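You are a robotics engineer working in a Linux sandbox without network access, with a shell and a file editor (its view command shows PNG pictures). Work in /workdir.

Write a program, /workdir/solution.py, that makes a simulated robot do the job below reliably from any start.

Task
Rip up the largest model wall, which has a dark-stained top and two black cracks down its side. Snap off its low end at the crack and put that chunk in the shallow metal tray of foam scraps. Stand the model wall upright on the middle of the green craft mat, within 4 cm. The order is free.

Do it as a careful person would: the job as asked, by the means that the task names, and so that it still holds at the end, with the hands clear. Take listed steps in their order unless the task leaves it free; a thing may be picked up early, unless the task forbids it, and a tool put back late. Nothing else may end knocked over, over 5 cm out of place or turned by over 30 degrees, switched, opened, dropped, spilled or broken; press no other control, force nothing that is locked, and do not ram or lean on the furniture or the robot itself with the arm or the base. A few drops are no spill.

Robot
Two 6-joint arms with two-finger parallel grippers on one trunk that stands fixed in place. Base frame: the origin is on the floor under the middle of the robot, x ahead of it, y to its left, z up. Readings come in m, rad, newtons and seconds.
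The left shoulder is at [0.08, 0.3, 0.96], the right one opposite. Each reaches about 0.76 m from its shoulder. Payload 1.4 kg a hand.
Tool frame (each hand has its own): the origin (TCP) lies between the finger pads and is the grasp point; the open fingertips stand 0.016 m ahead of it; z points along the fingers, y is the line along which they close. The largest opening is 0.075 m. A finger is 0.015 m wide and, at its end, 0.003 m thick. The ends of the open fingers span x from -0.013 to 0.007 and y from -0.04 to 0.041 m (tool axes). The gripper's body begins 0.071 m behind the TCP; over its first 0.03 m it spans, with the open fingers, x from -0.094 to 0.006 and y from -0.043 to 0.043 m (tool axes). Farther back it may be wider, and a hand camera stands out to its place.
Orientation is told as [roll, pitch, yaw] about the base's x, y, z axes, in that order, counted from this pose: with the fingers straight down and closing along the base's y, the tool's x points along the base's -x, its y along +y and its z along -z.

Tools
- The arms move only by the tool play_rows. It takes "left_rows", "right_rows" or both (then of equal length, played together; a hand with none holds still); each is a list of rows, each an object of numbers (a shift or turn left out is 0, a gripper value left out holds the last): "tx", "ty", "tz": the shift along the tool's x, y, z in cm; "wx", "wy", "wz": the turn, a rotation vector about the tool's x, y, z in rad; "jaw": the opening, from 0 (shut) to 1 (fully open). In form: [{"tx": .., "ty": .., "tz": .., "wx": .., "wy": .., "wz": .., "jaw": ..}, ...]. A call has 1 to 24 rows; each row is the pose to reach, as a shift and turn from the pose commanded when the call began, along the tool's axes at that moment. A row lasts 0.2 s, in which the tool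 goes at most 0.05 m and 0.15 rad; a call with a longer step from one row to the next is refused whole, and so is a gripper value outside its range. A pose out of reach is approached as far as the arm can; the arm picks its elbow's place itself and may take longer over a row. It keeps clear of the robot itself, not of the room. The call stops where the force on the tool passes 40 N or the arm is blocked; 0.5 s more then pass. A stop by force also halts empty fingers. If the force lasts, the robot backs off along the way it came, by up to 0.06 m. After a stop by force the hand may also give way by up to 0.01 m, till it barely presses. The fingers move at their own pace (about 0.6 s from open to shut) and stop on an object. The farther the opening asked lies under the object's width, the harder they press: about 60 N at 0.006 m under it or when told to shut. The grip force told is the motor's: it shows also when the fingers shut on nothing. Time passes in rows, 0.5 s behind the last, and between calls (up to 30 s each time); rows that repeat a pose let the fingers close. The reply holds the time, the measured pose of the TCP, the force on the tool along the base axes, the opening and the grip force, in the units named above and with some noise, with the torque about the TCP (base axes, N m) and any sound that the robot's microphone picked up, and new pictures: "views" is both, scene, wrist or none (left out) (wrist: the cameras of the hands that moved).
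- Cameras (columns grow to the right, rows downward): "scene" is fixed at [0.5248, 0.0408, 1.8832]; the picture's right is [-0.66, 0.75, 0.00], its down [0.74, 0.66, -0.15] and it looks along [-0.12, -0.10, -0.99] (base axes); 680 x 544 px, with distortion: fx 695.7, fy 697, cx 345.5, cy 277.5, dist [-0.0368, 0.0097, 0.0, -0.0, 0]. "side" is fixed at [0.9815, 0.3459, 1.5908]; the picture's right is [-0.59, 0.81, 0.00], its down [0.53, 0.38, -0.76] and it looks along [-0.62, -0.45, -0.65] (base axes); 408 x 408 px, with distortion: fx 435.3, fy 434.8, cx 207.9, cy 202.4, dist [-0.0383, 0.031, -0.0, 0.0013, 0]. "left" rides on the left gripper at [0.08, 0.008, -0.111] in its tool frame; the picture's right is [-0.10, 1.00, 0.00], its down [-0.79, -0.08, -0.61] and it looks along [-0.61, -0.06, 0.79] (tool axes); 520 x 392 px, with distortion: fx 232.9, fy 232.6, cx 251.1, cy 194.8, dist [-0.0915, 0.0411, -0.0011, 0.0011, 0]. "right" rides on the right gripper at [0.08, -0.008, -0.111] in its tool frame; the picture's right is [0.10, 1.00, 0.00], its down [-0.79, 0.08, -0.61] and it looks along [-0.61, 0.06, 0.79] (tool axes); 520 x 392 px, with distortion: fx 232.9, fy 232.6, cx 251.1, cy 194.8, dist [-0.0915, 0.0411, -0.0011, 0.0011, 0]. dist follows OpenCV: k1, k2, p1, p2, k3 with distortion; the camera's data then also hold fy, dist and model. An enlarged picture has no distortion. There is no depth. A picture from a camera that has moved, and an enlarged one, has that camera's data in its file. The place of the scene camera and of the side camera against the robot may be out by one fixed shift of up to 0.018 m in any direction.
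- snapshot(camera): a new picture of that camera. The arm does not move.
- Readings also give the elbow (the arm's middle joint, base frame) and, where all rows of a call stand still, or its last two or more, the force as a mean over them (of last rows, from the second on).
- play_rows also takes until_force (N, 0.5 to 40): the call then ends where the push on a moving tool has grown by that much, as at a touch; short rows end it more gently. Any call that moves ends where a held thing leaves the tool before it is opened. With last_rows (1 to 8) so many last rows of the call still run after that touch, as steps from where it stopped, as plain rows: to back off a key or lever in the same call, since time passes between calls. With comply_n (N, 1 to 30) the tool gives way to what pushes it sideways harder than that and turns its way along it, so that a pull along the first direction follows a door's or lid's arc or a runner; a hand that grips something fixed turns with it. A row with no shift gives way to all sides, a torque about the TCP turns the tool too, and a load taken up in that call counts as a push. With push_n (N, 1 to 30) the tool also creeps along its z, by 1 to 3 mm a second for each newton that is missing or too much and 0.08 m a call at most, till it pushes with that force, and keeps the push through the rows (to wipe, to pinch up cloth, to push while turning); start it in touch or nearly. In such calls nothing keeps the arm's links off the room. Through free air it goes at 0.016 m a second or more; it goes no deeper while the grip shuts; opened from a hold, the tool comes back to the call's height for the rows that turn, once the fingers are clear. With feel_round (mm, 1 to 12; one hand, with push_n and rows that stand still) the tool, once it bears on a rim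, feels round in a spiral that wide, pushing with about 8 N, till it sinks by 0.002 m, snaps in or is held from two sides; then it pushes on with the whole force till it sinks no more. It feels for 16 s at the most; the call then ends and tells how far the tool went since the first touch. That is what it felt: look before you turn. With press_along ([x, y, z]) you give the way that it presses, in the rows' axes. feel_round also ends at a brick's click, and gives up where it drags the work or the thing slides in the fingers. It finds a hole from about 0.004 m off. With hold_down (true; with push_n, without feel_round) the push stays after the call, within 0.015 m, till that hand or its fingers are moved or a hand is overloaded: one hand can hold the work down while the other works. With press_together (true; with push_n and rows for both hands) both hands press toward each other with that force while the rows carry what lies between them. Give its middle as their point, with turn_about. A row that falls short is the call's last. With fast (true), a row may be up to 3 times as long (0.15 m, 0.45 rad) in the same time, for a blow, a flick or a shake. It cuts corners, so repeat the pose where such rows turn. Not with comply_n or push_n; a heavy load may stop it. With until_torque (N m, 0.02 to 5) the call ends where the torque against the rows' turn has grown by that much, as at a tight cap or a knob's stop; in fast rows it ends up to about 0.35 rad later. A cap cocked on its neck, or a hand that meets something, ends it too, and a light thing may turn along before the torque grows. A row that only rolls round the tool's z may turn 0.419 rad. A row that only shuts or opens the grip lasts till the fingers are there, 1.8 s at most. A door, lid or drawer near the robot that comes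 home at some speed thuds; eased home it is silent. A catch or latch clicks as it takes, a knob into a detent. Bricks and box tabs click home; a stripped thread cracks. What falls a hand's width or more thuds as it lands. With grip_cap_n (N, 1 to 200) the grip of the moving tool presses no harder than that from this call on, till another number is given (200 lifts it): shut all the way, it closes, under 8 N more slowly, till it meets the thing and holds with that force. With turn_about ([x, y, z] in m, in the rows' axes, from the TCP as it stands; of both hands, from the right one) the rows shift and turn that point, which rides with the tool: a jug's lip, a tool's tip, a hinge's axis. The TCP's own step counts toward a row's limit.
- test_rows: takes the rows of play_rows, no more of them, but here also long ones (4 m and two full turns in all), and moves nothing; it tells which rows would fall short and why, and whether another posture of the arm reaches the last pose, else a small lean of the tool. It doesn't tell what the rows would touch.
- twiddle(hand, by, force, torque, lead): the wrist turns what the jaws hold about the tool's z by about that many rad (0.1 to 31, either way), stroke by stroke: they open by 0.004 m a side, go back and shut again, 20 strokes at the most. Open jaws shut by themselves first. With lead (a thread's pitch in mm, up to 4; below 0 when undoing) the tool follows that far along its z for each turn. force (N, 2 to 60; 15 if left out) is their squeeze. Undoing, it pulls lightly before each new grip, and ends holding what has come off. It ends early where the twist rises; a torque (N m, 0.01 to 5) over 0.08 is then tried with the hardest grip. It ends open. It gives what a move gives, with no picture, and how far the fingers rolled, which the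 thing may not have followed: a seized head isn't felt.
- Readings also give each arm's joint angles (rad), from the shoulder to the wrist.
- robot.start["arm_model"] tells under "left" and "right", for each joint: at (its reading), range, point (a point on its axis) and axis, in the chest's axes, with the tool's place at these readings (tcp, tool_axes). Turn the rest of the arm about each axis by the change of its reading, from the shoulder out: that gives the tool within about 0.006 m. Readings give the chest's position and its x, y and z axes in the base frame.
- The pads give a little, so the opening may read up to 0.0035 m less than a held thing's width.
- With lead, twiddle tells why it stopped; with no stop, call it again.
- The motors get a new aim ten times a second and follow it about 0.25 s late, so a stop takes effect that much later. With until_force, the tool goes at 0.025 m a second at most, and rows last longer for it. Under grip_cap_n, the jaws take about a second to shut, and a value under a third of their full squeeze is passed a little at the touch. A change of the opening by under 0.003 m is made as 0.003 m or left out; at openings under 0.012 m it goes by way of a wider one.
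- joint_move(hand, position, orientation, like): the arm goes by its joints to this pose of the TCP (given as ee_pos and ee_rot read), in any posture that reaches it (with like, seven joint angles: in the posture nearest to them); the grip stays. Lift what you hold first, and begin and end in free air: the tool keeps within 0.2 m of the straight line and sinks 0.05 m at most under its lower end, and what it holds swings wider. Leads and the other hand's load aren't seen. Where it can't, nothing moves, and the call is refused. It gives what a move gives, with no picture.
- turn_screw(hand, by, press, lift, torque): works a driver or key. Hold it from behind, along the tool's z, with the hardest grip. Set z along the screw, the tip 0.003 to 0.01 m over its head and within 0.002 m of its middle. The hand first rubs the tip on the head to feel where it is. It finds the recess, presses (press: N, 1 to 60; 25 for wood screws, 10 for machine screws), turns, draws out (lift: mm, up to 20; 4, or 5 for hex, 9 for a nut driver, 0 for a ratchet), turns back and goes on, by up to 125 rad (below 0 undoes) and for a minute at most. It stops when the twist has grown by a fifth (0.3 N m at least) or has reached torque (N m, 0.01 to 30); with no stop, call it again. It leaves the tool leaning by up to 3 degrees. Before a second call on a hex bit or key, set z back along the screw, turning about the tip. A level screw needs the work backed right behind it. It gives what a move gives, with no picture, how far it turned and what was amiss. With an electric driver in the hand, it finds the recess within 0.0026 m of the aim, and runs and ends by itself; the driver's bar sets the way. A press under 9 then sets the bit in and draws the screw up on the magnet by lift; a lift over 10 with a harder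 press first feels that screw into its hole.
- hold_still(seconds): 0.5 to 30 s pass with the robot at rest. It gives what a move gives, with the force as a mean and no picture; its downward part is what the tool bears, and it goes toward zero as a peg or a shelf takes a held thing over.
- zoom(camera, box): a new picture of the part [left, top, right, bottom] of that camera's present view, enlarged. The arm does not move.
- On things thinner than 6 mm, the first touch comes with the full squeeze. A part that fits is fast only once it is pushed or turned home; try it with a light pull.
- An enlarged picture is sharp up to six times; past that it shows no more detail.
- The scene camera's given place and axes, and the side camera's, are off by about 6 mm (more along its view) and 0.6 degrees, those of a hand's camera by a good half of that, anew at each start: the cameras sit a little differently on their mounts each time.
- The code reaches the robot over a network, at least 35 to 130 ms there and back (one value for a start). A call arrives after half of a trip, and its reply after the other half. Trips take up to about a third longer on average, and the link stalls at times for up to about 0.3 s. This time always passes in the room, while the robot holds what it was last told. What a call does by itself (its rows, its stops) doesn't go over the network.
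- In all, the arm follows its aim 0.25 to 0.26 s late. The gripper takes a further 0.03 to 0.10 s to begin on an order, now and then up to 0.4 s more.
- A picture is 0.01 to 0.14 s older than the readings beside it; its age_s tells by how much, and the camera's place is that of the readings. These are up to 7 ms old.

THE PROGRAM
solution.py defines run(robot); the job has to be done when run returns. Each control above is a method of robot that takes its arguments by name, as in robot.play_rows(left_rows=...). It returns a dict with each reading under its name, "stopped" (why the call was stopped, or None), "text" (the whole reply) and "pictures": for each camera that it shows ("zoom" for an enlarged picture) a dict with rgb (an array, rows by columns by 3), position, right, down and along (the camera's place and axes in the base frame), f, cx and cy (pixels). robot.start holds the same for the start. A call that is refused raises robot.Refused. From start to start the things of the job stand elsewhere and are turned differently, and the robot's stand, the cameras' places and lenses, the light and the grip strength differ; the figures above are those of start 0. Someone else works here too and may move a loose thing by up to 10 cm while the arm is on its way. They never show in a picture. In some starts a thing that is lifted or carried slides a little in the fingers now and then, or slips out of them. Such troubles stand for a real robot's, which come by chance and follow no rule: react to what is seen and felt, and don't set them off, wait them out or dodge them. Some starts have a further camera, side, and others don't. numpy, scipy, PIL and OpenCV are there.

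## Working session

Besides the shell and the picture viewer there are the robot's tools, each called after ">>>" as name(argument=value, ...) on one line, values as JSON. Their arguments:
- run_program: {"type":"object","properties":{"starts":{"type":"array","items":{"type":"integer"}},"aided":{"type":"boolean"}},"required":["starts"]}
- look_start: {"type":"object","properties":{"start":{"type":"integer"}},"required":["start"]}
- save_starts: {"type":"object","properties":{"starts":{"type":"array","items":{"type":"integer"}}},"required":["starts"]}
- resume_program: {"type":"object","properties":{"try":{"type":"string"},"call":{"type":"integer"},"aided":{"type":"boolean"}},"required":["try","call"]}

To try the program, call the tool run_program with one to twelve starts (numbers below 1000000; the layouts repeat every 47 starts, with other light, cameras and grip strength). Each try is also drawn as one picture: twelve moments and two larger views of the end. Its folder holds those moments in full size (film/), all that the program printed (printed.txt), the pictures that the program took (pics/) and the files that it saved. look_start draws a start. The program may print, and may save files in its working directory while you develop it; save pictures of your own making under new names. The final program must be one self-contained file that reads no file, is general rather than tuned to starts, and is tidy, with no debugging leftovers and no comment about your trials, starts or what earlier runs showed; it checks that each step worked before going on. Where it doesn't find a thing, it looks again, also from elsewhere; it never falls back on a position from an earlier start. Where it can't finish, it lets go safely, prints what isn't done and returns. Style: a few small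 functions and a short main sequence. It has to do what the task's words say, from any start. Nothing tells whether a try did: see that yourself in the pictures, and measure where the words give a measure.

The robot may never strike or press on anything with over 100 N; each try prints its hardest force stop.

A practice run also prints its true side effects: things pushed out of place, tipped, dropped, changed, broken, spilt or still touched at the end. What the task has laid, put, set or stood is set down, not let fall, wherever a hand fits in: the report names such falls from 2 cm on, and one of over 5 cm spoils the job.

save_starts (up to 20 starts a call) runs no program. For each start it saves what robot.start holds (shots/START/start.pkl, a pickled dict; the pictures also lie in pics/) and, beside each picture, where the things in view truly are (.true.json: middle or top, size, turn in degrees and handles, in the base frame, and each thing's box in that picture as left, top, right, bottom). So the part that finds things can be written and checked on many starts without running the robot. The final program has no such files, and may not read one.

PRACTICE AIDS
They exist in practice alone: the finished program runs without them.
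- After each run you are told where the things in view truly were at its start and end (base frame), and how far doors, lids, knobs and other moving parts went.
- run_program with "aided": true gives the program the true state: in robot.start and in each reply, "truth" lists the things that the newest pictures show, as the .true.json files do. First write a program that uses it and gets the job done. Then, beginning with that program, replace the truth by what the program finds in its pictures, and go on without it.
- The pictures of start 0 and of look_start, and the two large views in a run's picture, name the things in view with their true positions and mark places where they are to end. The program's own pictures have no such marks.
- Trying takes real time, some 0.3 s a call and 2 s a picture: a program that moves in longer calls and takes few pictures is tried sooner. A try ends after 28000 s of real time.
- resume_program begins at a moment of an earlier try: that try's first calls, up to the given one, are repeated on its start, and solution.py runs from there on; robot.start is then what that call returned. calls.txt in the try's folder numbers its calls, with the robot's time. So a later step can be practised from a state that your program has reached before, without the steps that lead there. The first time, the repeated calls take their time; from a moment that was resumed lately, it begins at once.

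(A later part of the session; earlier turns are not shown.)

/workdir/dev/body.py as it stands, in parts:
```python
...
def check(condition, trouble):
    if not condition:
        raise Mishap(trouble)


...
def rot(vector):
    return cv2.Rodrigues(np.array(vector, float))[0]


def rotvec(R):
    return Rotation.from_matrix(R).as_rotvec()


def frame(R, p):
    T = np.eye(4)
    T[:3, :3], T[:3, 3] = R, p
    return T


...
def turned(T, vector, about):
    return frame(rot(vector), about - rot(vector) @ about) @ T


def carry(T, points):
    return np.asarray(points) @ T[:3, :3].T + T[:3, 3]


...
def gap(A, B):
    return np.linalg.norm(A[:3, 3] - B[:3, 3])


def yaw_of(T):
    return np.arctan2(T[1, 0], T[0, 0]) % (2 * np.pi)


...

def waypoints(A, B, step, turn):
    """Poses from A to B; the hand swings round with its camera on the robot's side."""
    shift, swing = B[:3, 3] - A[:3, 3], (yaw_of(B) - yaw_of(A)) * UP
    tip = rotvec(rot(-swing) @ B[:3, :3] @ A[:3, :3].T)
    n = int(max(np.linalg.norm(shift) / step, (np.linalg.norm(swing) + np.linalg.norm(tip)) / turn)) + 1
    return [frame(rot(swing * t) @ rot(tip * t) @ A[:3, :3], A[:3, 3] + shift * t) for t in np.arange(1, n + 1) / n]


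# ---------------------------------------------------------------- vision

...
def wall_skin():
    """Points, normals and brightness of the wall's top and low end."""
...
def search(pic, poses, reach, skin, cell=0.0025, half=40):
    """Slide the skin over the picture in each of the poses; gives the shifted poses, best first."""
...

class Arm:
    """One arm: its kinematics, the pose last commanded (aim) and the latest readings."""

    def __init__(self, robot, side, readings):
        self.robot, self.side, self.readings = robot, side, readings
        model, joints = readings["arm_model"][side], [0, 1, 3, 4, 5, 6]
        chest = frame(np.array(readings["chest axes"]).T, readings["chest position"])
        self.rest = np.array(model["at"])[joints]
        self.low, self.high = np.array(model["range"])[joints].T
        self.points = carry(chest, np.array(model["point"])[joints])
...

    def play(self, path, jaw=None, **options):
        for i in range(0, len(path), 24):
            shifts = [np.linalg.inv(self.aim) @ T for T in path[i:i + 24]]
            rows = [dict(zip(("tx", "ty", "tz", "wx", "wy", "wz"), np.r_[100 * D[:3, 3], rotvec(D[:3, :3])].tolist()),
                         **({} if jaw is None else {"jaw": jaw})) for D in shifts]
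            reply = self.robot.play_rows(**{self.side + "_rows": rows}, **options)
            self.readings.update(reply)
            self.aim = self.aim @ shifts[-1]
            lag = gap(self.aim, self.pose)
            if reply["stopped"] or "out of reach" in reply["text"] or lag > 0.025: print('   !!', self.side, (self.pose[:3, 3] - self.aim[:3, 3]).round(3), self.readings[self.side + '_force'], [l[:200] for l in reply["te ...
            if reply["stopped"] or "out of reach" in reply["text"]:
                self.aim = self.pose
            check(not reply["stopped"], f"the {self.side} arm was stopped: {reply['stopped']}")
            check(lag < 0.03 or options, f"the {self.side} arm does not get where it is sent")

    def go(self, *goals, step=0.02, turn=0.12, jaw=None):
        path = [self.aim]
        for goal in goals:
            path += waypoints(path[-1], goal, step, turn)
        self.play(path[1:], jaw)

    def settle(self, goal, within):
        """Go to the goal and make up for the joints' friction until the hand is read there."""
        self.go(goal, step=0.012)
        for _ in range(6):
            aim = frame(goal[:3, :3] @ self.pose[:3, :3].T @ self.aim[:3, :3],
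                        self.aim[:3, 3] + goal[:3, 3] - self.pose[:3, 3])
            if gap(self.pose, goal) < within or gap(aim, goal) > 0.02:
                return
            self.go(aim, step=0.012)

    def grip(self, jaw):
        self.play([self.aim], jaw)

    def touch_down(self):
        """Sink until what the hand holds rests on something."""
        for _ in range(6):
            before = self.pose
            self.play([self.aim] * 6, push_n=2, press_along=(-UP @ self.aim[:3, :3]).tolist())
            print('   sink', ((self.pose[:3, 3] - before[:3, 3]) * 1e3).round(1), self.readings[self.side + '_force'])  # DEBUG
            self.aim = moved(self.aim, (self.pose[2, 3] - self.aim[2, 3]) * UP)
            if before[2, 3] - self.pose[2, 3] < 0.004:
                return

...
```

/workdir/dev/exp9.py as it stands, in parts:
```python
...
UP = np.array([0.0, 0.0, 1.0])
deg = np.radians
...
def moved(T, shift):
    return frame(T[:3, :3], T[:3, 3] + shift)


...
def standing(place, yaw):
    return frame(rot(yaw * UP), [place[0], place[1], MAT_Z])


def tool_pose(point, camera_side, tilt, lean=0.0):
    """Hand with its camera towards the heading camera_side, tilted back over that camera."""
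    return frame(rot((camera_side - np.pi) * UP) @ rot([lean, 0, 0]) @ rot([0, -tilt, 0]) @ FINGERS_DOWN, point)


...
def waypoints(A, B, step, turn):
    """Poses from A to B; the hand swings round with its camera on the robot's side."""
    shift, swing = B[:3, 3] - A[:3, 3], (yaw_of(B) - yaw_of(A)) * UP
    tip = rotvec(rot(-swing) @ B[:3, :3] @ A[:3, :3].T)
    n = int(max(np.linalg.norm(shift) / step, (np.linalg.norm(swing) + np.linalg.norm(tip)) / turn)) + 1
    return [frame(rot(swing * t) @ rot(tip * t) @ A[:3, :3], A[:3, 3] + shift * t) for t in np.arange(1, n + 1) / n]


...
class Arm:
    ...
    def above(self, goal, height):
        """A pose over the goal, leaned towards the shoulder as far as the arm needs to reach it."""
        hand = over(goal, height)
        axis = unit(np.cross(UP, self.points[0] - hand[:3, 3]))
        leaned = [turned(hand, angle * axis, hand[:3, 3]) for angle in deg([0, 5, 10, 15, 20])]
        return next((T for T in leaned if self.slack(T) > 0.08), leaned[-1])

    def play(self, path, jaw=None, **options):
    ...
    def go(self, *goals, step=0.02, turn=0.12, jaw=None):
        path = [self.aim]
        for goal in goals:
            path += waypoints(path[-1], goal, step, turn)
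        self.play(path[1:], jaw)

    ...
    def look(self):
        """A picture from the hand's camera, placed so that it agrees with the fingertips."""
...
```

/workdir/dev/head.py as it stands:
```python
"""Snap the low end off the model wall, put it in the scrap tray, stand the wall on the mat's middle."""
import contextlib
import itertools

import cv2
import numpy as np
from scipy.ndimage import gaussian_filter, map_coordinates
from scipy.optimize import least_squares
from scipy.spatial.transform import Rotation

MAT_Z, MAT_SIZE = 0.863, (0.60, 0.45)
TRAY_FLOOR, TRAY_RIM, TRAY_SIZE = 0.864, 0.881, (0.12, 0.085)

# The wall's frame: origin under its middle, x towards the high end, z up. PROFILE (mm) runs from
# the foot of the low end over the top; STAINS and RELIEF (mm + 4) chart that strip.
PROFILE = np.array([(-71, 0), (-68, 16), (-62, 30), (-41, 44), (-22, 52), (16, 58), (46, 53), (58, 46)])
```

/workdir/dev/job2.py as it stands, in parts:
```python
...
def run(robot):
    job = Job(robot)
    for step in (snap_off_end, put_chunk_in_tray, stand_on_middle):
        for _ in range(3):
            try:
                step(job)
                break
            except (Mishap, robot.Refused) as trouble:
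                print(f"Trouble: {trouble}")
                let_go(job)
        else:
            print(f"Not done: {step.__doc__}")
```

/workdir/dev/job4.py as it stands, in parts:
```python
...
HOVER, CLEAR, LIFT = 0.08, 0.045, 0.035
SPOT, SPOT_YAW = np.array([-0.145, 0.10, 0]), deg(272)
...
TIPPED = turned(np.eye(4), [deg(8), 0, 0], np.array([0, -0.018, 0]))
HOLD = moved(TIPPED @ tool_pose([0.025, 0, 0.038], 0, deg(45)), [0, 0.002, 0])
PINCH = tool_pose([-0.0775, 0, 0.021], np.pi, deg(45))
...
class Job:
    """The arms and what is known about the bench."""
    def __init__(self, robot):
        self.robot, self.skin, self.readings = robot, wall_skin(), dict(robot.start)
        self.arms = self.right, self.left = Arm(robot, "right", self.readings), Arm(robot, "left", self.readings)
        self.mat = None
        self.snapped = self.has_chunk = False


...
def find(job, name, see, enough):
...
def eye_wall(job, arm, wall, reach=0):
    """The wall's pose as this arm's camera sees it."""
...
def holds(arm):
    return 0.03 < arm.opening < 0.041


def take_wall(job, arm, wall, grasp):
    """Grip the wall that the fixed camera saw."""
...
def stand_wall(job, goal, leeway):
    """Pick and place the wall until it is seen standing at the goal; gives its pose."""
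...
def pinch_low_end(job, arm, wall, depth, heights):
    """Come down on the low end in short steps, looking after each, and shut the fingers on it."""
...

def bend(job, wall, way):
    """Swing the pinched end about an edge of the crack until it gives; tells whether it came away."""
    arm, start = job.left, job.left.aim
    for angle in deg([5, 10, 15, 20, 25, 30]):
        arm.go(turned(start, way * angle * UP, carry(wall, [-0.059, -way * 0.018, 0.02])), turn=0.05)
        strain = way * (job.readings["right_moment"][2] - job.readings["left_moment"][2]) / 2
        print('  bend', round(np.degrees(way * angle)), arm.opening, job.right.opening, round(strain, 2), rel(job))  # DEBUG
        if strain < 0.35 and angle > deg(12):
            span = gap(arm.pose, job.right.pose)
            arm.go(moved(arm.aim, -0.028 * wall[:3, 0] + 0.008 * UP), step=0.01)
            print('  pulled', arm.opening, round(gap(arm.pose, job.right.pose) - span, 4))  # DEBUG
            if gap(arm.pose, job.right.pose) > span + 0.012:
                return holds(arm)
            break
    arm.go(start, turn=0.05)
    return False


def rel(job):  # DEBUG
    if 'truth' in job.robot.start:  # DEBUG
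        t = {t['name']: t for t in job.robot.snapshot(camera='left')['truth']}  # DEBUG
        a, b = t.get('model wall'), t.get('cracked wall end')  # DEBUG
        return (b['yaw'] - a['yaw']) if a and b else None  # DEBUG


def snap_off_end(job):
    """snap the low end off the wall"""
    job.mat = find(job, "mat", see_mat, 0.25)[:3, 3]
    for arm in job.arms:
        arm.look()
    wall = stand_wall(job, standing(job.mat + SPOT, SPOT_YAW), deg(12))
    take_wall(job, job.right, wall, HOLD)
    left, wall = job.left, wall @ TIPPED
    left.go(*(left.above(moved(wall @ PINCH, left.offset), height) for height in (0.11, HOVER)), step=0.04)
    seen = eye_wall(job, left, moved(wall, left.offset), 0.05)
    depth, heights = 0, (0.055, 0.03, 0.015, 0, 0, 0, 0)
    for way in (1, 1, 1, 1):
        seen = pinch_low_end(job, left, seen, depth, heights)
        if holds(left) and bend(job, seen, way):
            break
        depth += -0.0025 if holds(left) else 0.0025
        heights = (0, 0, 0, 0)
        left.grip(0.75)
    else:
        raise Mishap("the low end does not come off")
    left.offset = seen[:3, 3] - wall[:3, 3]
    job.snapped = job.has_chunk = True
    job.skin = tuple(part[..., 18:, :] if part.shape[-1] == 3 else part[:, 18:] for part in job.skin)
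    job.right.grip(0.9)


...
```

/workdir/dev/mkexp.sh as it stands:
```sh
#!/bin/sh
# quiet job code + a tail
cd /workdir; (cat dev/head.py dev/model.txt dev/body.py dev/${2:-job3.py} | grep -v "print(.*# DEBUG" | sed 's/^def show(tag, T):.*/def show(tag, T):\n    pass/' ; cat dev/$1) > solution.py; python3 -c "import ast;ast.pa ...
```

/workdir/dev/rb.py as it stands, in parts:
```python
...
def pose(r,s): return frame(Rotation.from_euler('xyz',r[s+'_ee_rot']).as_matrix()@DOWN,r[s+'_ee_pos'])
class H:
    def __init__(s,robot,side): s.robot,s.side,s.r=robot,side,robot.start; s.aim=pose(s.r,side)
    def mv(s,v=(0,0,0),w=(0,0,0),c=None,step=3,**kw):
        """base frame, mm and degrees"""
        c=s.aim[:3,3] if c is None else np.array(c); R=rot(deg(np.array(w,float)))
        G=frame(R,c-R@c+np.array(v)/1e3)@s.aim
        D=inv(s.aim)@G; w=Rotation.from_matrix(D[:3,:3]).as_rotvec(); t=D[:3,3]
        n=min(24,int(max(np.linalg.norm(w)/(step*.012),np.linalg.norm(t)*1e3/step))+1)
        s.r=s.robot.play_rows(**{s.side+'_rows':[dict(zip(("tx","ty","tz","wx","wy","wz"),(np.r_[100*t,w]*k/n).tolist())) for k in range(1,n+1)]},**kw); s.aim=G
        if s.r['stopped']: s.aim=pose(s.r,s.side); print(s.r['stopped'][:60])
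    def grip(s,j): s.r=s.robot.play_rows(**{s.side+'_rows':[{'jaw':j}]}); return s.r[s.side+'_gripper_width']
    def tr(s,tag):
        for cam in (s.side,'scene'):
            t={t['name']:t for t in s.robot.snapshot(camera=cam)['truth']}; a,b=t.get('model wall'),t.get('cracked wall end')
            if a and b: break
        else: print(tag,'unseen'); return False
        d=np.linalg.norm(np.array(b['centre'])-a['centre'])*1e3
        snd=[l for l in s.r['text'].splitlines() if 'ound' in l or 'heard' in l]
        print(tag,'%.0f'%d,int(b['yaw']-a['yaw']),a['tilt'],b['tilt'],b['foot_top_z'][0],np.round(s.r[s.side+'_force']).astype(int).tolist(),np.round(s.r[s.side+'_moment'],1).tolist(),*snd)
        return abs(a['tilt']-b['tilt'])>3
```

View /workdir/dev/tmp.png

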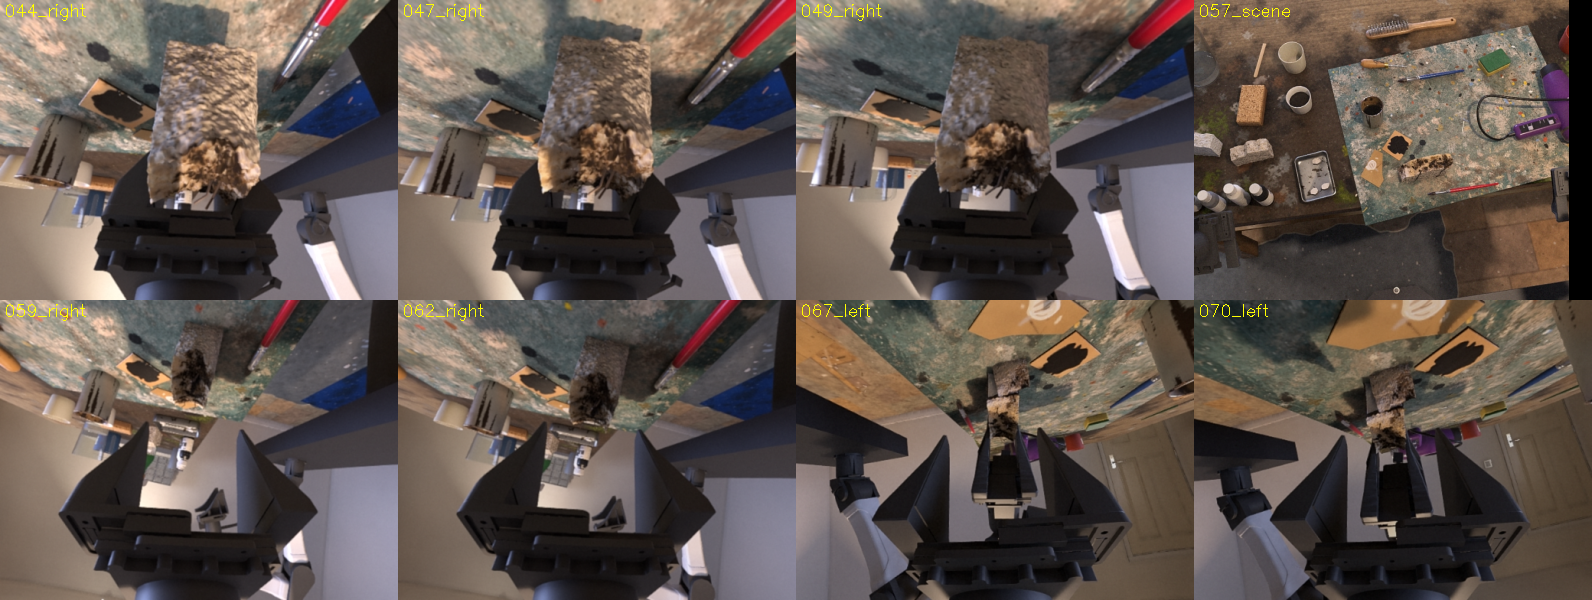

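```bash
cd /workdir && cat > dev/exp11_tail.py <<'E'


def tr(job, arm, tag):
    t = {t['name']: t for t in job.robot.snapshot(camera=arm.side)['truth']}
    a, b = t.get('model wall'), t.get('cracked wall end')
    if not (a and b): print(tag, 'unseen'); return False
    d = np.linalg.norm(np.array(b['centre']) - a['centre']) * 1e3
    print(tag, '%.0f' % d, int(b['yaw'] - a['yaw']), a['tilt'], b['tilt'], b['foot_top_z'][0], 'Fz', job.readings['left_force'][2], job.readings['right_force'][2], job.left.opening)
    return abs(a['tilt'] - b['tilt']) > 5 or abs(d - 66) > 3 or job.left.opening < 0.02


def run(robot):
    job = Job(robot)
    job.mat = find(job, "mat", see_mat, 0.25)[:3, 3]
    for arm in job.arms:
        arm.look()
    wall = stand_wall(job, standing(job.mat + SPOT, SPOT_YAW), deg(12))
    arm, left = job.right, job.left
    take_wall(job, job.right, wall, moved(TIPPED @ tool_pose([-0.012, 0, 0.030], 0, deg(45)), [0, 0.002, 0]))
    wall = wall @ TIPPED
    left.go(*(left.above(moved(wall @ PINCH, left.offset), height) for height in (0.11, HOVER)), step=0.04)
    seen = eye_wall(job, left, moved(wall, left.offset), 0.05)
    seen = pinch_low_end(job, left, seen, 0, (0.055, 0.03, 0.015, 0, 0, 0, 0))
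    tr(job, left, 'pinched')
    for k in range(7):
        arm.play(waypoints(arm.aim, moved(arm.aim, -0.014 * UP), 0.005, 0.05), views='none')
        left.play(waypoints(left.aim, moved(left.aim, 0.014 * UP), 0.005, 0.05), views='none')
        if tr(job, left, k): break
E
sh dev/mkexp.sh exp11_tail.py job4.py
```

```text
(no output)
```

>>> run_program(starts=[7], aided=true)

```text
start 7: the program ran to its end; ended at 85 s after 73 calls; force stops 0; side effects: wall is still touched; wall/end is still touched; picture: runs/045_start7/film.png
truly, at the start (base frame, m): cracked wall end middle [0.607, -0.113, 0.88], turned -168.0 degrees; scrap tray middle [0.585, 0.242, 0.871], turned 6.0 degrees; model wall middle [0.544, -0.125, 0.895], turned -168.0 degrees; middle of the craft mat top [0.662, -0.154, 0.863], turned 90.0 degrees; dryer heat switch middle [0.581, -0.324, 0.902], slid to 0.01 (shut 0.0, open 0.02); red paint brush middle [0.459, -0.132, 0.867], turned 91.0 degrees; black paint bottle middle [0.5, 0.35, 0.909], turned 65.0 degrees; lid middle [0.5, 0.35, 0.953], turned 65.0 degrees; white paint bottle middle [0.508, 0.408, 0.909], turned 77.0 degrees; lid middle [0.508, 0.408, 0.953], turned 77.0 degrees; foam offcut middle [0.549, 0.248, 0.869], turned -84.0 degrees; grey paint bottle middle [0.5, 0.466, 0.909], turned 89.0 degrees; hair dryer middle [0.637, -0.369, 0.9], turned 6.0 degrees; lid middle [0.5, 0.466, 0.953], turned 89.0 degrees; foam offcut middle [0.557, 0.219, 0.869], turned -84.0 degrees; umber paint bottle middle [0.508, 0.524, 0.909], turned 101.0 degrees
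truly, at the end (base frame, m): cracked wall end middle [0.511, 0.053, 0.906], turned -89.0 degrees; scrap tray middle [0.585, 0.242, 0.871], turned 6.0 degrees; model wall middle [0.512, -0.013, 0.905], turned -89.0 degrees; middle of the craft mat top [0.662, -0.153, 0.863], turned 90.0 degrees; long palette middle [0.543, 0.084, 0.864], turned 90.0 degrees; square palette middle [0.598, 0.012, 0.864], turned 90.0 degrees; red paint brush middle [0.459, -0.132, 0.867], turned 91.0 degrees; rinse tin middle [0.678, 0.065, 0.901], turned 90.0 degrees; foam offcut middle [0.557, 0.219, 0.869], turned -84.0 degrees; foam offcut middle [0.549, 0.248, 0.869], turned -84.0 degrees; craft mat middle [0.662, -0.153, 0.861], turned 90.0 degrees; foam offcut middle [0.626, 0.235, 0.869], turned -84.0 degrees; blue mop brush middle [0.786, -0.11, 0.868], turned 94.0 degrees; black paint bottle middle [0.5, 0.35, 0.909], turned 65.0 degrees; lid middle [0.5, 0.35, 0.953], turned 65.0 degrees; wash pot middle [0.75, 0.25, 0.883], turned 90.0 degrees
truly, parts that move: dryer heat switch slides from 0 (shut) to 20 (open) mm: 10 at the start, 10 to 10 on the way, 10 at the end; dryer speed switch slides from 0 (shut) to 20 (open) mm: 0 at the start, 0 to 0 on the way, 0 at the end
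pinched 66 0 0 0 0.863 Fz 0.3 -0.4 0.0364
0 66 0 1 1 0.865 Fz -3.9 6.0 0.0364
1 66 0 3 3 0.868 Fz -6.8 10.7 0.0364
2 66 0 6 6 0.872 Fz 0.7 10.5 0.0364
3 65 0 7 8 0.875 Fz -7.6 14.7 0.0364
4 66 0 10 10 0.88 Fz -12.0 17.1 0.0364
5 66 0 12 12 0.883 Fz -14.7 20.6 0.0364
6 66 0 14 14 0.887 Fz -17.4 23.6 0.0364
```

```bash
cd /workdir && ls runs/030_start7; grep -rl "still touched" runs/030_start7 runs/045_start7; tail -24 runs/045_start7/calls.txt | tr '\n' ';'
cat dev/rb.py - > solution.py <<'E'
def run(robot):
    r=H(robot,'right'); l=H(robot,'left')
    r.grip(1); r.mv((0,-30,40),step=10); l.mv((0,0,20),step=10); l.tr('alone')
E
```

```text
calls.txt
film
film.png
pics
printed.txt
solution.py
50 66.2 s snapshot;51 67.8 s play_rows;52 67.8 s snapshot;53 69.0 s play_rows;54 70.2 s play_rows;55 70.2 s snapshot;56 71.4 s play_rows;57 72.6 s play_rows;58 72.6 s snapshot;59 73.8 s play_rows;60 75.4 s play_rows;61 75.5 s snapshot;62 76.7 s play_rows;63 77.8 s play_rows;64 77.9 s snapshot;65 79.0 s play_rows;66 80.2 s play_rows;67 80.2 s snapshot;68 81.4 s play_rows;69 82.5 s play_rows;70 82.6 s snapshot;71 83.8 s play_rows;72 84.9 s play_rows;73 85.0 s snapshot;
```

>>> resume_program(try="045_start7", call=51, aided=true)

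```text
start 7: the program ran to its end; ended at 72 s after 4 calls; force stops 0; side effects: wall/end is still touched; picture: runs/046_start7/film.png
truly, at the start (base frame, m): cracked wall end middle [0.607, -0.113, 0.88], turned -168.0 degrees; scrap tray middle [0.585, 0.242, 0.871], turned 6.0 degrees; model wall middle [0.544, -0.125, 0.895], turned -168.0 degrees; middle of the craft mat top [0.662, -0.154, 0.863], turned 90.0 degrees; dryer heat switch middle [0.581, -0.324, 0.902], slid to 0.01 (shut 0.0, open 0.02); red paint brush middle [0.459, -0.132, 0.867], turned 91.0 degrees; black paint bottle middle [0.5, 0.35, 0.909], turned 65.0 degrees; lid middle [0.5, 0.35, 0.953], turned 65.0 degrees; white paint bottle middle [0.508, 0.408, 0.909], turned 77.0 degrees; lid middle [0.508, 0.408, 0.953], turned 77.0 degrees; foam offcut middle [0.549, 0.248, 0.869], turned -84.0 degrees; grey paint bottle middle [0.5, 0.466, 0.909], turned 89.0 degrees; hair dryer middle [0.637, -0.369, 0.9], turned 6.0 degrees; lid middle [0.5, 0.466, 0.953], turned 89.0 degrees; foam offcut middle [0.557, 0.219, 0.869], turned -84.0 degrees; umber paint bottle middle [0.508, 0.524, 0.909], turned 101.0 degrees
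truly, at the end (base frame, m): cracked wall end middle [0.497, 0.023, 0.892], turned -90.0 degrees; scrap tray middle [0.585, 0.242, 0.871], turned 6.0 degrees; model wall middle [0.497, -0.043, 0.9], turned -90.0 degrees; middle of the craft mat top [0.662, -0.154, 0.863], turned 90.0 degrees; long palette middle [0.543, 0.084, 0.864], turned 90.0 degrees; red paint brush middle [0.459, -0.132, 0.867], turned 91.0 degrees; square palette middle [0.598, 0.012, 0.864], turned 90.0 degrees; rinse tin middle [0.678, 0.065, 0.901], turned 90.0 degrees; craft mat middle [0.662, -0.154, 0.861], turned 90.0 degrees; foam offcut middle [0.557, 0.219, 0.869], turned -84.0 degrees; foam offcut middle [0.549, 0.248, 0.869], turned -84.0 degrees; foam offcut middle [0.626, 0.235, 0.869], turned -84.0 degrees; dryer heat switch middle [0.581, -0.324, 0.902], slid to 0.01 (shut 0.0, open 0.02); blue mop brush middle [0.786, -0.11, 0.868], turned 94.0 degrees; black paint bottle middle [0.5, 0.35, 0.909], turned 65.0 degrees; lid middle [0.5, 0.35, 0.953], turned 65.0 degrees
truly, parts that move: dryer heat switch slides from 0 (shut) to 20 (open) mm: 10 at the start, 10 to 10 on the way, 10 at the end
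alone 66 0 6 6 0.874 [-6, 1, -3] [-0.0, -0.1, 0.0]
```

```bash
cd /workdir && cat dev/rb.py - > solution.py <<'E'
def run(robot):
    r=H(robot,'right'); l=H(robot,'left')
    for k in range(4):
        l.mv((0,0,0),(9,0,0),step=5)
        if l.tr('rot%d'%k): return
    for k in range(3):
        r.mv((0,0,-15),step=5); print('R',r.r['right_force'][2],end=' ')
        l.mv((0,0,10),(4,0,0),step=5)
        if l.tr('more%d'%k): return
E
```

```text
(no output)
```

>>> resume_program(try="045_start7", call=72, aided=true)

```text
start 7: the program ran to its end; ended at 97 s after 17 calls; force stops 0; side effects: craft mat is still touched; wall is still touched; wall/end is still touched; picture: runs/047_start7/film.png
truly, at the start (base frame, m): cracked wall end middle [0.607, -0.113, 0.88], turned -168.0 degrees; scrap tray middle [0.585, 0.242, 0.871], turned 6.0 degrees; model wall middle [0.544, -0.125, 0.895], turned -168.0 degrees; middle of the craft mat top [0.662, -0.154, 0.863], turned 90.0 degrees; dryer heat switch middle [0.581, -0.324, 0.902], slid to 0.01 (shut 0.0, open 0.02); red paint brush middle [0.459, -0.132, 0.867], turned 91.0 degrees; black paint bottle middle [0.5, 0.35, 0.909], turned 65.0 degrees; lid middle [0.5, 0.35, 0.953], turned 65.0 degrees; white paint bottle middle [0.508, 0.408, 0.909], turned 77.0 degrees; lid middle [0.508, 0.408, 0.953], turned 77.0 degrees; foam offcut middle [0.549, 0.248, 0.869], turned -84.0 degrees; grey paint bottle middle [0.5, 0.466, 0.909], turned 89.0 degrees; hair dryer middle [0.637, -0.369, 0.9], turned 6.0 degrees; lid middle [0.5, 0.466, 0.953], turned 89.0 degrees; foam offcut middle [0.557, 0.219, 0.869], turned -84.0 degrees; umber paint bottle middle [0.508, 0.524, 0.909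], turned 101.0 degrees
truly, at the end (base frame, m): cracked wall end middle [0.516, 0.059, 0.925], turned -85.0 degrees; scrap tray middle [0.585, 0.242, 0.871], turned 6.0 degrees; model wall middle [0.523, -0.005, 0.911], turned -83.0 degrees; middle of the craft mat top [0.662, -0.153, 0.863], turned 90.0 degrees; long palette middle [0.543, 0.084, 0.864], turned 90.0 degrees; square palette middle [0.598, 0.012, 0.864], turned 90.0 degrees; foam offcut middle [0.48, 0.132, 0.861], turned 140.0 degrees; red paint brush middle [0.459, -0.132, 0.867], turned 91.0 degrees; rinse tin middle [0.678, 0.065, 0.901], turned 90.0 degrees; foam offcut middle [0.557, 0.219, 0.869], turned -84.0 degrees; foam offcut middle [0.549, 0.248, 0.869], turned -84.0 degrees; foam offcut middle [0.626, 0.235, 0.869], turned -84.0 degrees; craft mat middle [0.662, -0.153, 0.861], turned 90.0 degrees; blue mop brush middle [0.786, -0.11, 0.868], turned 94.0 degrees; black paint bottle middle [0.5, 0.35, 0.909], turned 65.0 degrees; lid middle [0.5, 0.35, 0.953], turned 65.0 degrees
truly, parts that move: dryer heat switch slides from 0 (shut) to 20 (open) mm: 10 at the start, 10 to 10 on the way, 10 at the end
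rot0 67 -1 21 22 0.899 [-16, 11, -20] [-0.0, -0.8, -0.1] heard: pop
rot1 66 -2 21 22 0.901 [-2, 7, -15] [-0.1, -0.9, -0.3]
rot2 66 -2 21 22 0.901 [11, 2, -9] [-0.3, -0.7, -0.4]
rot3 66 -2 22 23 0.903 [6, 5, -15] [-0.8, -0.8, -0.3]
R 23.0 more0 66 -2 23 24 0.904 [6, 3, -12] [-0.6, -0.5, -0.3]
R 28.7 more1 66 -2 24 25 0.905 [-4, 8, -16] [-0.2, -0.5, -0.3]
R 30.4 more2 66 -2 24 25 0.905 [1, 5, -16] [-0.6, -0.5, -0.3]
```

```bash
cd /workdir
python3 - <<'E'
p='/workdir/dev/rb.py'; s=open(p).read()
s=s.replace("        if s.r['stopped']: s.aim","        s.pop='pop' in s.r['text']\n        if s.r['stopped']: s.aim")
s=s.replace("return abs(a['tilt']-b['tilt'])>3","return s.pop")
s=s.replace("s.aim=pose(s.r,side)\n","s.aim=pose(s.r,side); s.pop=False\n",1)
open(p,'w').write(s)
E
cat dev/rb.py - > solution.py <<'E'
def run(robot):
    r=H(robot,'right'); l=H(robot,'left')
    print([k for k in robot.start if 'left' not in k and 'right' not in k])
    c=l.aim[:3,3]+[0,-.018,0]
    for tag,v,w,n in (('yaw',(0,0,0),(0,0,12),3),('roll',(0,0,0),(0,12,0),2),('pull',(0,50,0),(0,0,0),3),('up',(0,0,0),(12,0,0),2),('down',(0,0,0),(-12,0,0),2)):
        for k in range(n):
            l.mv(v,w,c,step=6)
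            if tag=='pull' and not l.pop: r.mv((0,-40,0),step=8); l.pop=r.pop
            if l.pop or k==n-1: l.tr(tag+str(k))
            if l.pop: print({k:v for k,v in l.r.items() if 'hear' in k or 'sound' in k}); return
        if tag=='pull': r.mv((0,40*n,0),step=12)
        l.mv(-n*np.array(v),-n*np.array(w),c,step=12)
        if l.pop: l.tr('back'); return
E
```

```text
(no output)
```

>>> resume_program(try="045_start7", call=51, aided=true)

```text
start 7: the program ran to its end; ended at 77 s after 10 calls; force stops 0; side effects: wall is still touched; wall/end is still touched; picture: runs/048_start7/film.png
truly, at the start (base frame, m): cracked wall end middle [0.607, -0.113, 0.88], turned -168.0 degrees; scrap tray middle [0.585, 0.242, 0.871], turned 6.0 degrees; model wall middle [0.544, -0.125, 0.895], turned -168.0 degrees; middle of the craft mat top [0.662, -0.154, 0.863], turned 90.0 degrees; dryer heat switch middle [0.581, -0.324, 0.902], slid to 0.01 (shut 0.0, open 0.02); red paint brush middle [0.459, -0.132, 0.867], turned 91.0 degrees; black paint bottle middle [0.5, 0.35, 0.909], turned 65.0 degrees; lid middle [0.5, 0.35, 0.953], turned 65.0 degrees; white paint bottle middle [0.508, 0.408, 0.909], turned 77.0 degrees; lid middle [0.508, 0.408, 0.953], turned 77.0 degrees; foam offcut middle [0.549, 0.248, 0.869], turned -84.0 degrees; grey paint bottle middle [0.5, 0.466, 0.909], turned 89.0 degrees; hair dryer middle [0.637, -0.369, 0.9], turned 6.0 degrees; lid middle [0.5, 0.466, 0.953], turned 89.0 degrees; foam offcut middle [0.557, 0.219, 0.869], turned -84.0 degrees; umber paint bottle middle [0.508, 0.524, 0.909], turned 101.0 degrees
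truly, at the end (base frame, m): cracked wall end middle [0.501, 0.023, 0.881], turned -88.0 degrees; scrap tray middle [0.585, 0.242, 0.871], turned 6.0 degrees; model wall middle [0.503, -0.04, 0.899], turned -88.0 degrees; middle of the craft mat top [0.662, -0.154, 0.863], turned 90.0 degrees; long palette middle [0.543, 0.084, 0.864], turned 90.0 degrees; square palette middle [0.598, 0.012, 0.864], turned 90.0 degrees; foam offcut middle [0.48, 0.132, 0.861], turned 140.0 degrees; red paint brush middle [0.459, -0.132, 0.867], turned 91.0 degrees; rinse tin middle [0.678, 0.065, 0.901], turned 90.0 degrees; foam offcut middle [0.557, 0.219, 0.869], turned -84.0 degrees; craft mat middle [0.662, -0.154, 0.861], turned 90.0 degrees; foam offcut middle [0.549, 0.248, 0.869], turned -84.0 degrees; foam offcut middle [0.626, 0.235, 0.869], turned -84.0 degrees; blue mop brush middle [0.786, -0.11, 0.868], turned 94.0 degrees; dryer heat switch middle [0.581, -0.324, 0.902], slid to 0.01 (shut 0.0, open 0.02); black paint bottle middle [0.5, 0.35, 0.909], turned 65.0 degrees
truly, parts that move: dryer heat switch slides from 0 (shut) to 20 (open) mm: 10 at the start, 10 to 10 on the way, 10 at the end
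['stopped', 'text', 'time_s', 'chest position', 'chest axes', 'truth', 'pictures', 'arm_model']
yaw2 66 2 3 3 0.863 [4, 8, 2] [-0.4, -0.4, -3.1]
roll1 66 0 13 14 0.863 [-5, 2, 2] [0.3, -1.6, -0.3]
back 66 0 4 5 0.863 [8, -1, 1] [-0.2, 0.2, 0.2] heard: pop
```

```bash
cd /workdir && cat dev/rb.py - > solution.py <<'E'
def run(robot):
    r=H(robot,'right'); l=H(robot,'left')
    for k in range(3):
        r.mv((0,0,10),step=6); l.mv((0,0,10),step=6)
    l.tr('air')
    c=l.aim[:3,3]+[0,-.018,0]
    for tag,v,w,n in (('pull',(0,40,0),(0,0,0),3),('down',(0,0,0),(-10,0,0),2),('up',(0,0,0),(8,0,0),4)):
        for k in range(n):
            l.mv(v,w,c,step=6)
            if tag=='pull' and not l.pop: r.mv((0,-35,0),step=8); l.pop=r.pop
            if l.pop or k==n-1 or tag=='up': l.tr(tag+str(k))
            if l.pop: return
        for k in range(n):
            if tag=='pull': r.mv((0,35,0),step=12)
            l.mv(-np.array(v),-np.array(w),c,step=12)
            if l.pop or r.pop: l.tr('back'); return
E
```

```text
(no output)
```

>>> resume_program(try="045_start7", call=51, aided=true)

```text
start 7: the program ran to its end; ended at 104 s after 37 calls; force stops 0; side effects: wall is still touched; wall/end is still touched; picture: runs/049_start7/film.png
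truly, at the start (base frame, m): cracked wall end middle [0.607, -0.113, 0.88], turned -168.0 degrees; scrap tray middle [0.585, 0.242, 0.871], turned 6.0 degrees; model wall middle [0.544, -0.125, 0.895], turned -168.0 degrees; middle of the craft mat top [0.662, -0.154, 0.863], turned 90.0 degrees; dryer heat switch middle [0.581, -0.324, 0.902], slid to 0.01 (shut 0.0, open 0.02); red paint brush middle [0.459, -0.132, 0.867], turned 91.0 degrees; black paint bottle middle [0.5, 0.35, 0.909], turned 65.0 degrees; lid middle [0.5, 0.35, 0.953], turned 65.0 degrees; white paint bottle middle [0.508, 0.408, 0.909], turned 77.0 degrees; lid middle [0.508, 0.408, 0.953], turned 77.0 degrees; foam offcut middle [0.549, 0.248, 0.869], turned -84.0 degrees; grey paint bottle middle [0.5, 0.466, 0.909], turned 89.0 degrees; hair dryer middle [0.637, -0.369, 0.9], turned 6.0 degrees; lid middle [0.5, 0.466, 0.953], turned 89.0 degrees; foam offcut middle [0.557, 0.219, 0.869], turned -84.0 degrees; umber paint bottle middle [0.508, 0.524, 0.909], turned 101.0 degrees
truly, at the end (base frame, m): cracked wall end middle [0.498, 0.016, 0.907], turned -88.0 degrees; scrap tray middle [0.585, 0.242, 0.871], turned 6.0 degrees; model wall middle [0.499, -0.049, 0.918], turned -89.0 degrees; middle of the craft mat top [0.662, -0.154, 0.863], turned 90.0 degrees; long palette middle [0.543, 0.084, 0.864], turned 90.0 degrees; red paint brush middle [0.459, -0.132, 0.867], turned 91.0 degrees; square palette middle [0.598, 0.012, 0.864], turned 90.0 degrees; rinse tin middle [0.678, 0.065, 0.901], turned 90.0 degrees; foam offcut middle [0.557, 0.219, 0.869], turned -84.0 degrees; craft mat middle [0.662, -0.154, 0.861], turned 90.0 degrees; foam offcut middle [0.549, 0.248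, 0.869], turned -84.0 degrees; foam offcut middle [0.626, 0.235, 0.869], turned -84.0 degrees; blue mop brush middle [0.786, -0.11, 0.868], turned 94.0 degrees; dryer heat switch middle [0.581, -0.324, 0.902], slid to 0.01 (shut 0.0, open 0.02); black paint bottle middle [0.5, 0.35, 0.909], turned 65.0 degrees; lid middle [0.5, 0.35, 0.953], turned 65.0 degrees
truly, parts that move: dryer heat switch slides from 0 (shut) to 20 (open) mm: 10 at the start, 10 to 10 on the way, 10 at the end
air 66 0 2 2 0.881 [5, -2, -3] [-0.2, -0.1, 0.0]
pull2 67 -2 15 14 0.929 [1, -25, 0] [-0.0, 0.1, 1.6]
down1 66 0 1 1 0.888 [4, 0, 0] [0.5, -0.2, -0.0]
up0 66 0 12 12 0.904 [-10, 5, -2] [-0.5, -0.2, -0.1]
up1 66 0 16 17 0.914 [-14, 12, -4] [-2.0, -0.2, -0.3]
up2 66 0 21 21 0.926 [-10, 14, -1] [-3.1, -0.4, -0.3]
up3 66 0 21 21 0.927 [-3, 12, 2] [-3.7, -0.5, -0.5]
```

```bash
cd /workdir
cp dev/body.py dev/body_v3.py && python3 - <<'E'
p='/workdir/dev/body.py'; s=open(p).read()
old=s[s.index("    def play(self, path, jaw=None"):s.index("    def settle(self")]
new='''    def go(self, *goals, step=0.02, turn=0.12, jaw=None):
        """Move through free air."""
        path = [self.aim]
        for goal in goals:
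            path += waypoints(path[-1], goal, step, turn)
        for i in range(1, len(path), 24):
            play({self: path[i:i + 24]}, jaw)
        if gap(self.aim, self.pose) > 0.024:
            print('   !! resync', self.side, (self.pose[:3, 3] - self.aim[:3, 3]).round(3), self.readings[self.side + '_force'])  # DEBUG
            self.aim = self.pose
            check(gap(self.aim, goals[-1]) < 0.08, f"the {self.side} arm does not get where it is sent")
            play({self: waypoints(self.aim, goals[-1], step, turn)}, jaw)
            check(gap(self.aim, self.pose) < 0.024, f"the {self.side} arm does not get where it is sent")

'''
s=s.replace(old,new)
s=s.replace("        self.play([self.aim], jaw)","        play({self: [self.aim]}, jaw)")
s=s.replace("self.play([self.aim] * 6, push_n=2","play({self: [self.aim] * 6}, push_n=2")
s=s.replace('''class Arm:
''','''def play(paths, jaw=None, **options):
    """Play a list of poses with one arm or with both, and note whether a snap was heard."""
    steps = {arm: [np.linalg.inv(arm.aim) @ T for T in path] for arm, path in paths.items()}
    for arm in paths:
        options[arm.side + "_rows"] = [
            dict(zip(("tx", "ty", "tz", "wx", "wy", "wz"), np.r_[100 * D[:3, 3], rotvec(D[:3, :3])].tolist()),
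                 **({} if jaw is None else {"jaw": jaw})) for D in steps[arm]]
    reply = arm.robot.play_rows(**options)
    if reply["stopped"] or "out of reach" in reply["text"] or "heard" in reply["text"]: print('   !!', reply['time_s'], [a.side for a in paths], [l[:160] for l in reply["text"].splitlines() if 'reach' in l or 'stopped' in l or 'heard' in l])  # DEBUG
    arm.readings.update(reply, snapped=arm.readings["snapped"] or "pop" in reply["text"].partition("heard:")[2])
    for arm in paths:
        cut_short = reply["stopped"] or "out of reach" in reply["text"]
        arm.aim = arm.pose if cut_short else arm.aim @ steps[arm][-1]
    check(not reply["stopped"], f"the arm was stopped: {reply['stopped']}")


def play_together(goals, rows):
    """Move both arms straight to their goals in so many rows, whatever they pull or press on."""
    play({arm: [between(arm.aim, goal, t) for t in np.arange(1, rows + 1) / rows] for arm, goal in goals.items()})


class Arm:
''')
old=s[s.index("def waypoints("):s.index("# ---------------------------------------------------------------- vision")]
new='''def swing_and_tip(A, B):
    """The turn from A to B, split so that the hand swings round with its camera on the robot's side."""
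    swing = (yaw_of(B) - yaw_of(A)) * UP
    return swing, rotvec(rot(-swing) @ B[:3, :3] @ A[:3, :3].T)


def between(A, B, t):
    swing, tip = swing_and_tip(A, B)
    return frame(rot(swing * t) @ rot(tip * t) @ A[:3, :3], A[:3, 3] + (B - A)[:3, 3] * t)


def waypoints(A, B, step, turn):
    n = int(max(gap(A, B) / step, np.linalg.norm(swing_and_tip(A, B), axis=1).sum() / turn)) + 1
    return [between(A, B, t) for t in np.arange(1, n + 1) / n]


'''
s=s.replace(old,new)
open(p,'w').write(s)

p='/workdir/dev/job4.py'; s=open(p).read()
s=s.replace("HOLD = moved(TIPPED @ tool_pose([0.025, 0, 0.038], 0, deg(45)), [0, 0.002, 0])","HOLD = moved(TIPPED @ tool_pose([-0.012, 0, 0.032], 0, deg(45)), [0, 0.002, 0])")
s=s.replace("wall_skin(), dict(robot.start)","wall_skin(), dict(robot.start, snapped=False)")
old=s[s.index("def bend(job"):s.index("def rel(job)")]
new='''def snap(job, wall):
    """Hold the wall down, lift the pinched end until it snaps and work it free; tells whether it came away."""
    left, right = job.left, job.right
    pinch, hold, span = left.aim, right.aim, gap(left.pose, right.pose)
    for k in range(3, 11):
        if job.readings["snapped"] or not holds(left) or job.readings["right_force"][2] > 33:
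            break
        play_together({left: moved(pinch, 0.011 * k * UP), right: moved(hold, -0.012 * k * UP)}, 6 if k == 3 else 2)
        print('  lift', k, job.readings['left_force'][2], job.readings['right_force'][2], round(1e3 * (gap(left.pose, right.pose) - span)), rel(job))  # DEBUG
    outward = -wall[:3, 0]
    for pull, twist in ((0.015, 12), (0.03, -8), (0.045, 20), (0.06, -12)):
        if not (job.readings["snapped"] and holds(left)):
            break
        swung = turned(pinch, deg(twist) * UP, carry(wall, [-0.059, 0, 0.02]))
        play_together({left: moved(swung, pull * outward + 0.012 * UP), right: moved(hold, -pull * outward)}, 8)
        print('  pull', pull, job.readings['left_force'], round(1e3 * (gap(left.pose, right.pose) - span)), left.opening, rel(job))  # DEBUG
        if gap(left.pose, right.pose) > span + 0.015:
            return holds(left)
    play_together({left: pinch, right: hold}, 8)
    return False


'''
s=s.replace(old,new)
s=s.replace("if holds(left) and bend(job, seen, way):","if holds(left) and snap(job, seen):")
s=s.replace("for way in (1, 1, 1, 1):","for _ in range(3):")
s=s.replace("return (b['yaw'] - a['yaw']) if a and b else None","return (int(b['yaw'] - a['yaw']), a['tilt'], b['tilt']) if a and b else None")
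open(p,'w').write(s)
E
cat > dev/exp12_tail.py <<'E'


def run(robot):
    job = Job(robot)
    try:
        snap_off_end(job); print('SNAPPED')
    except Mishap as e: print(e)
E
cat > dev/mkexp.sh <<'E'
#!/bin/sh
# job code with only the prints matching $3 + a tail
cd /workdir; (cat dev/head.py dev/model.txt dev/body.py dev/${2:-job4.py} | python3 -c "
import sys,re
for l in sys.stdin:
    if '# DEBUG' in l and 'print(' in l and not re.search(sys.argv[1],l): l=re.match(' *',l).group()+'pass\n'
    sys.stdout.write(l)" "${3:-XXX}"; cat dev/$1) > solution.py; python3 -c "import ast;ast.parse(open('solution.py').read())"
E
sh dev/mkexp.sh exp12_tail.py job4.py "'  lift|'  pull|!!"
```

```text
(no output)
```

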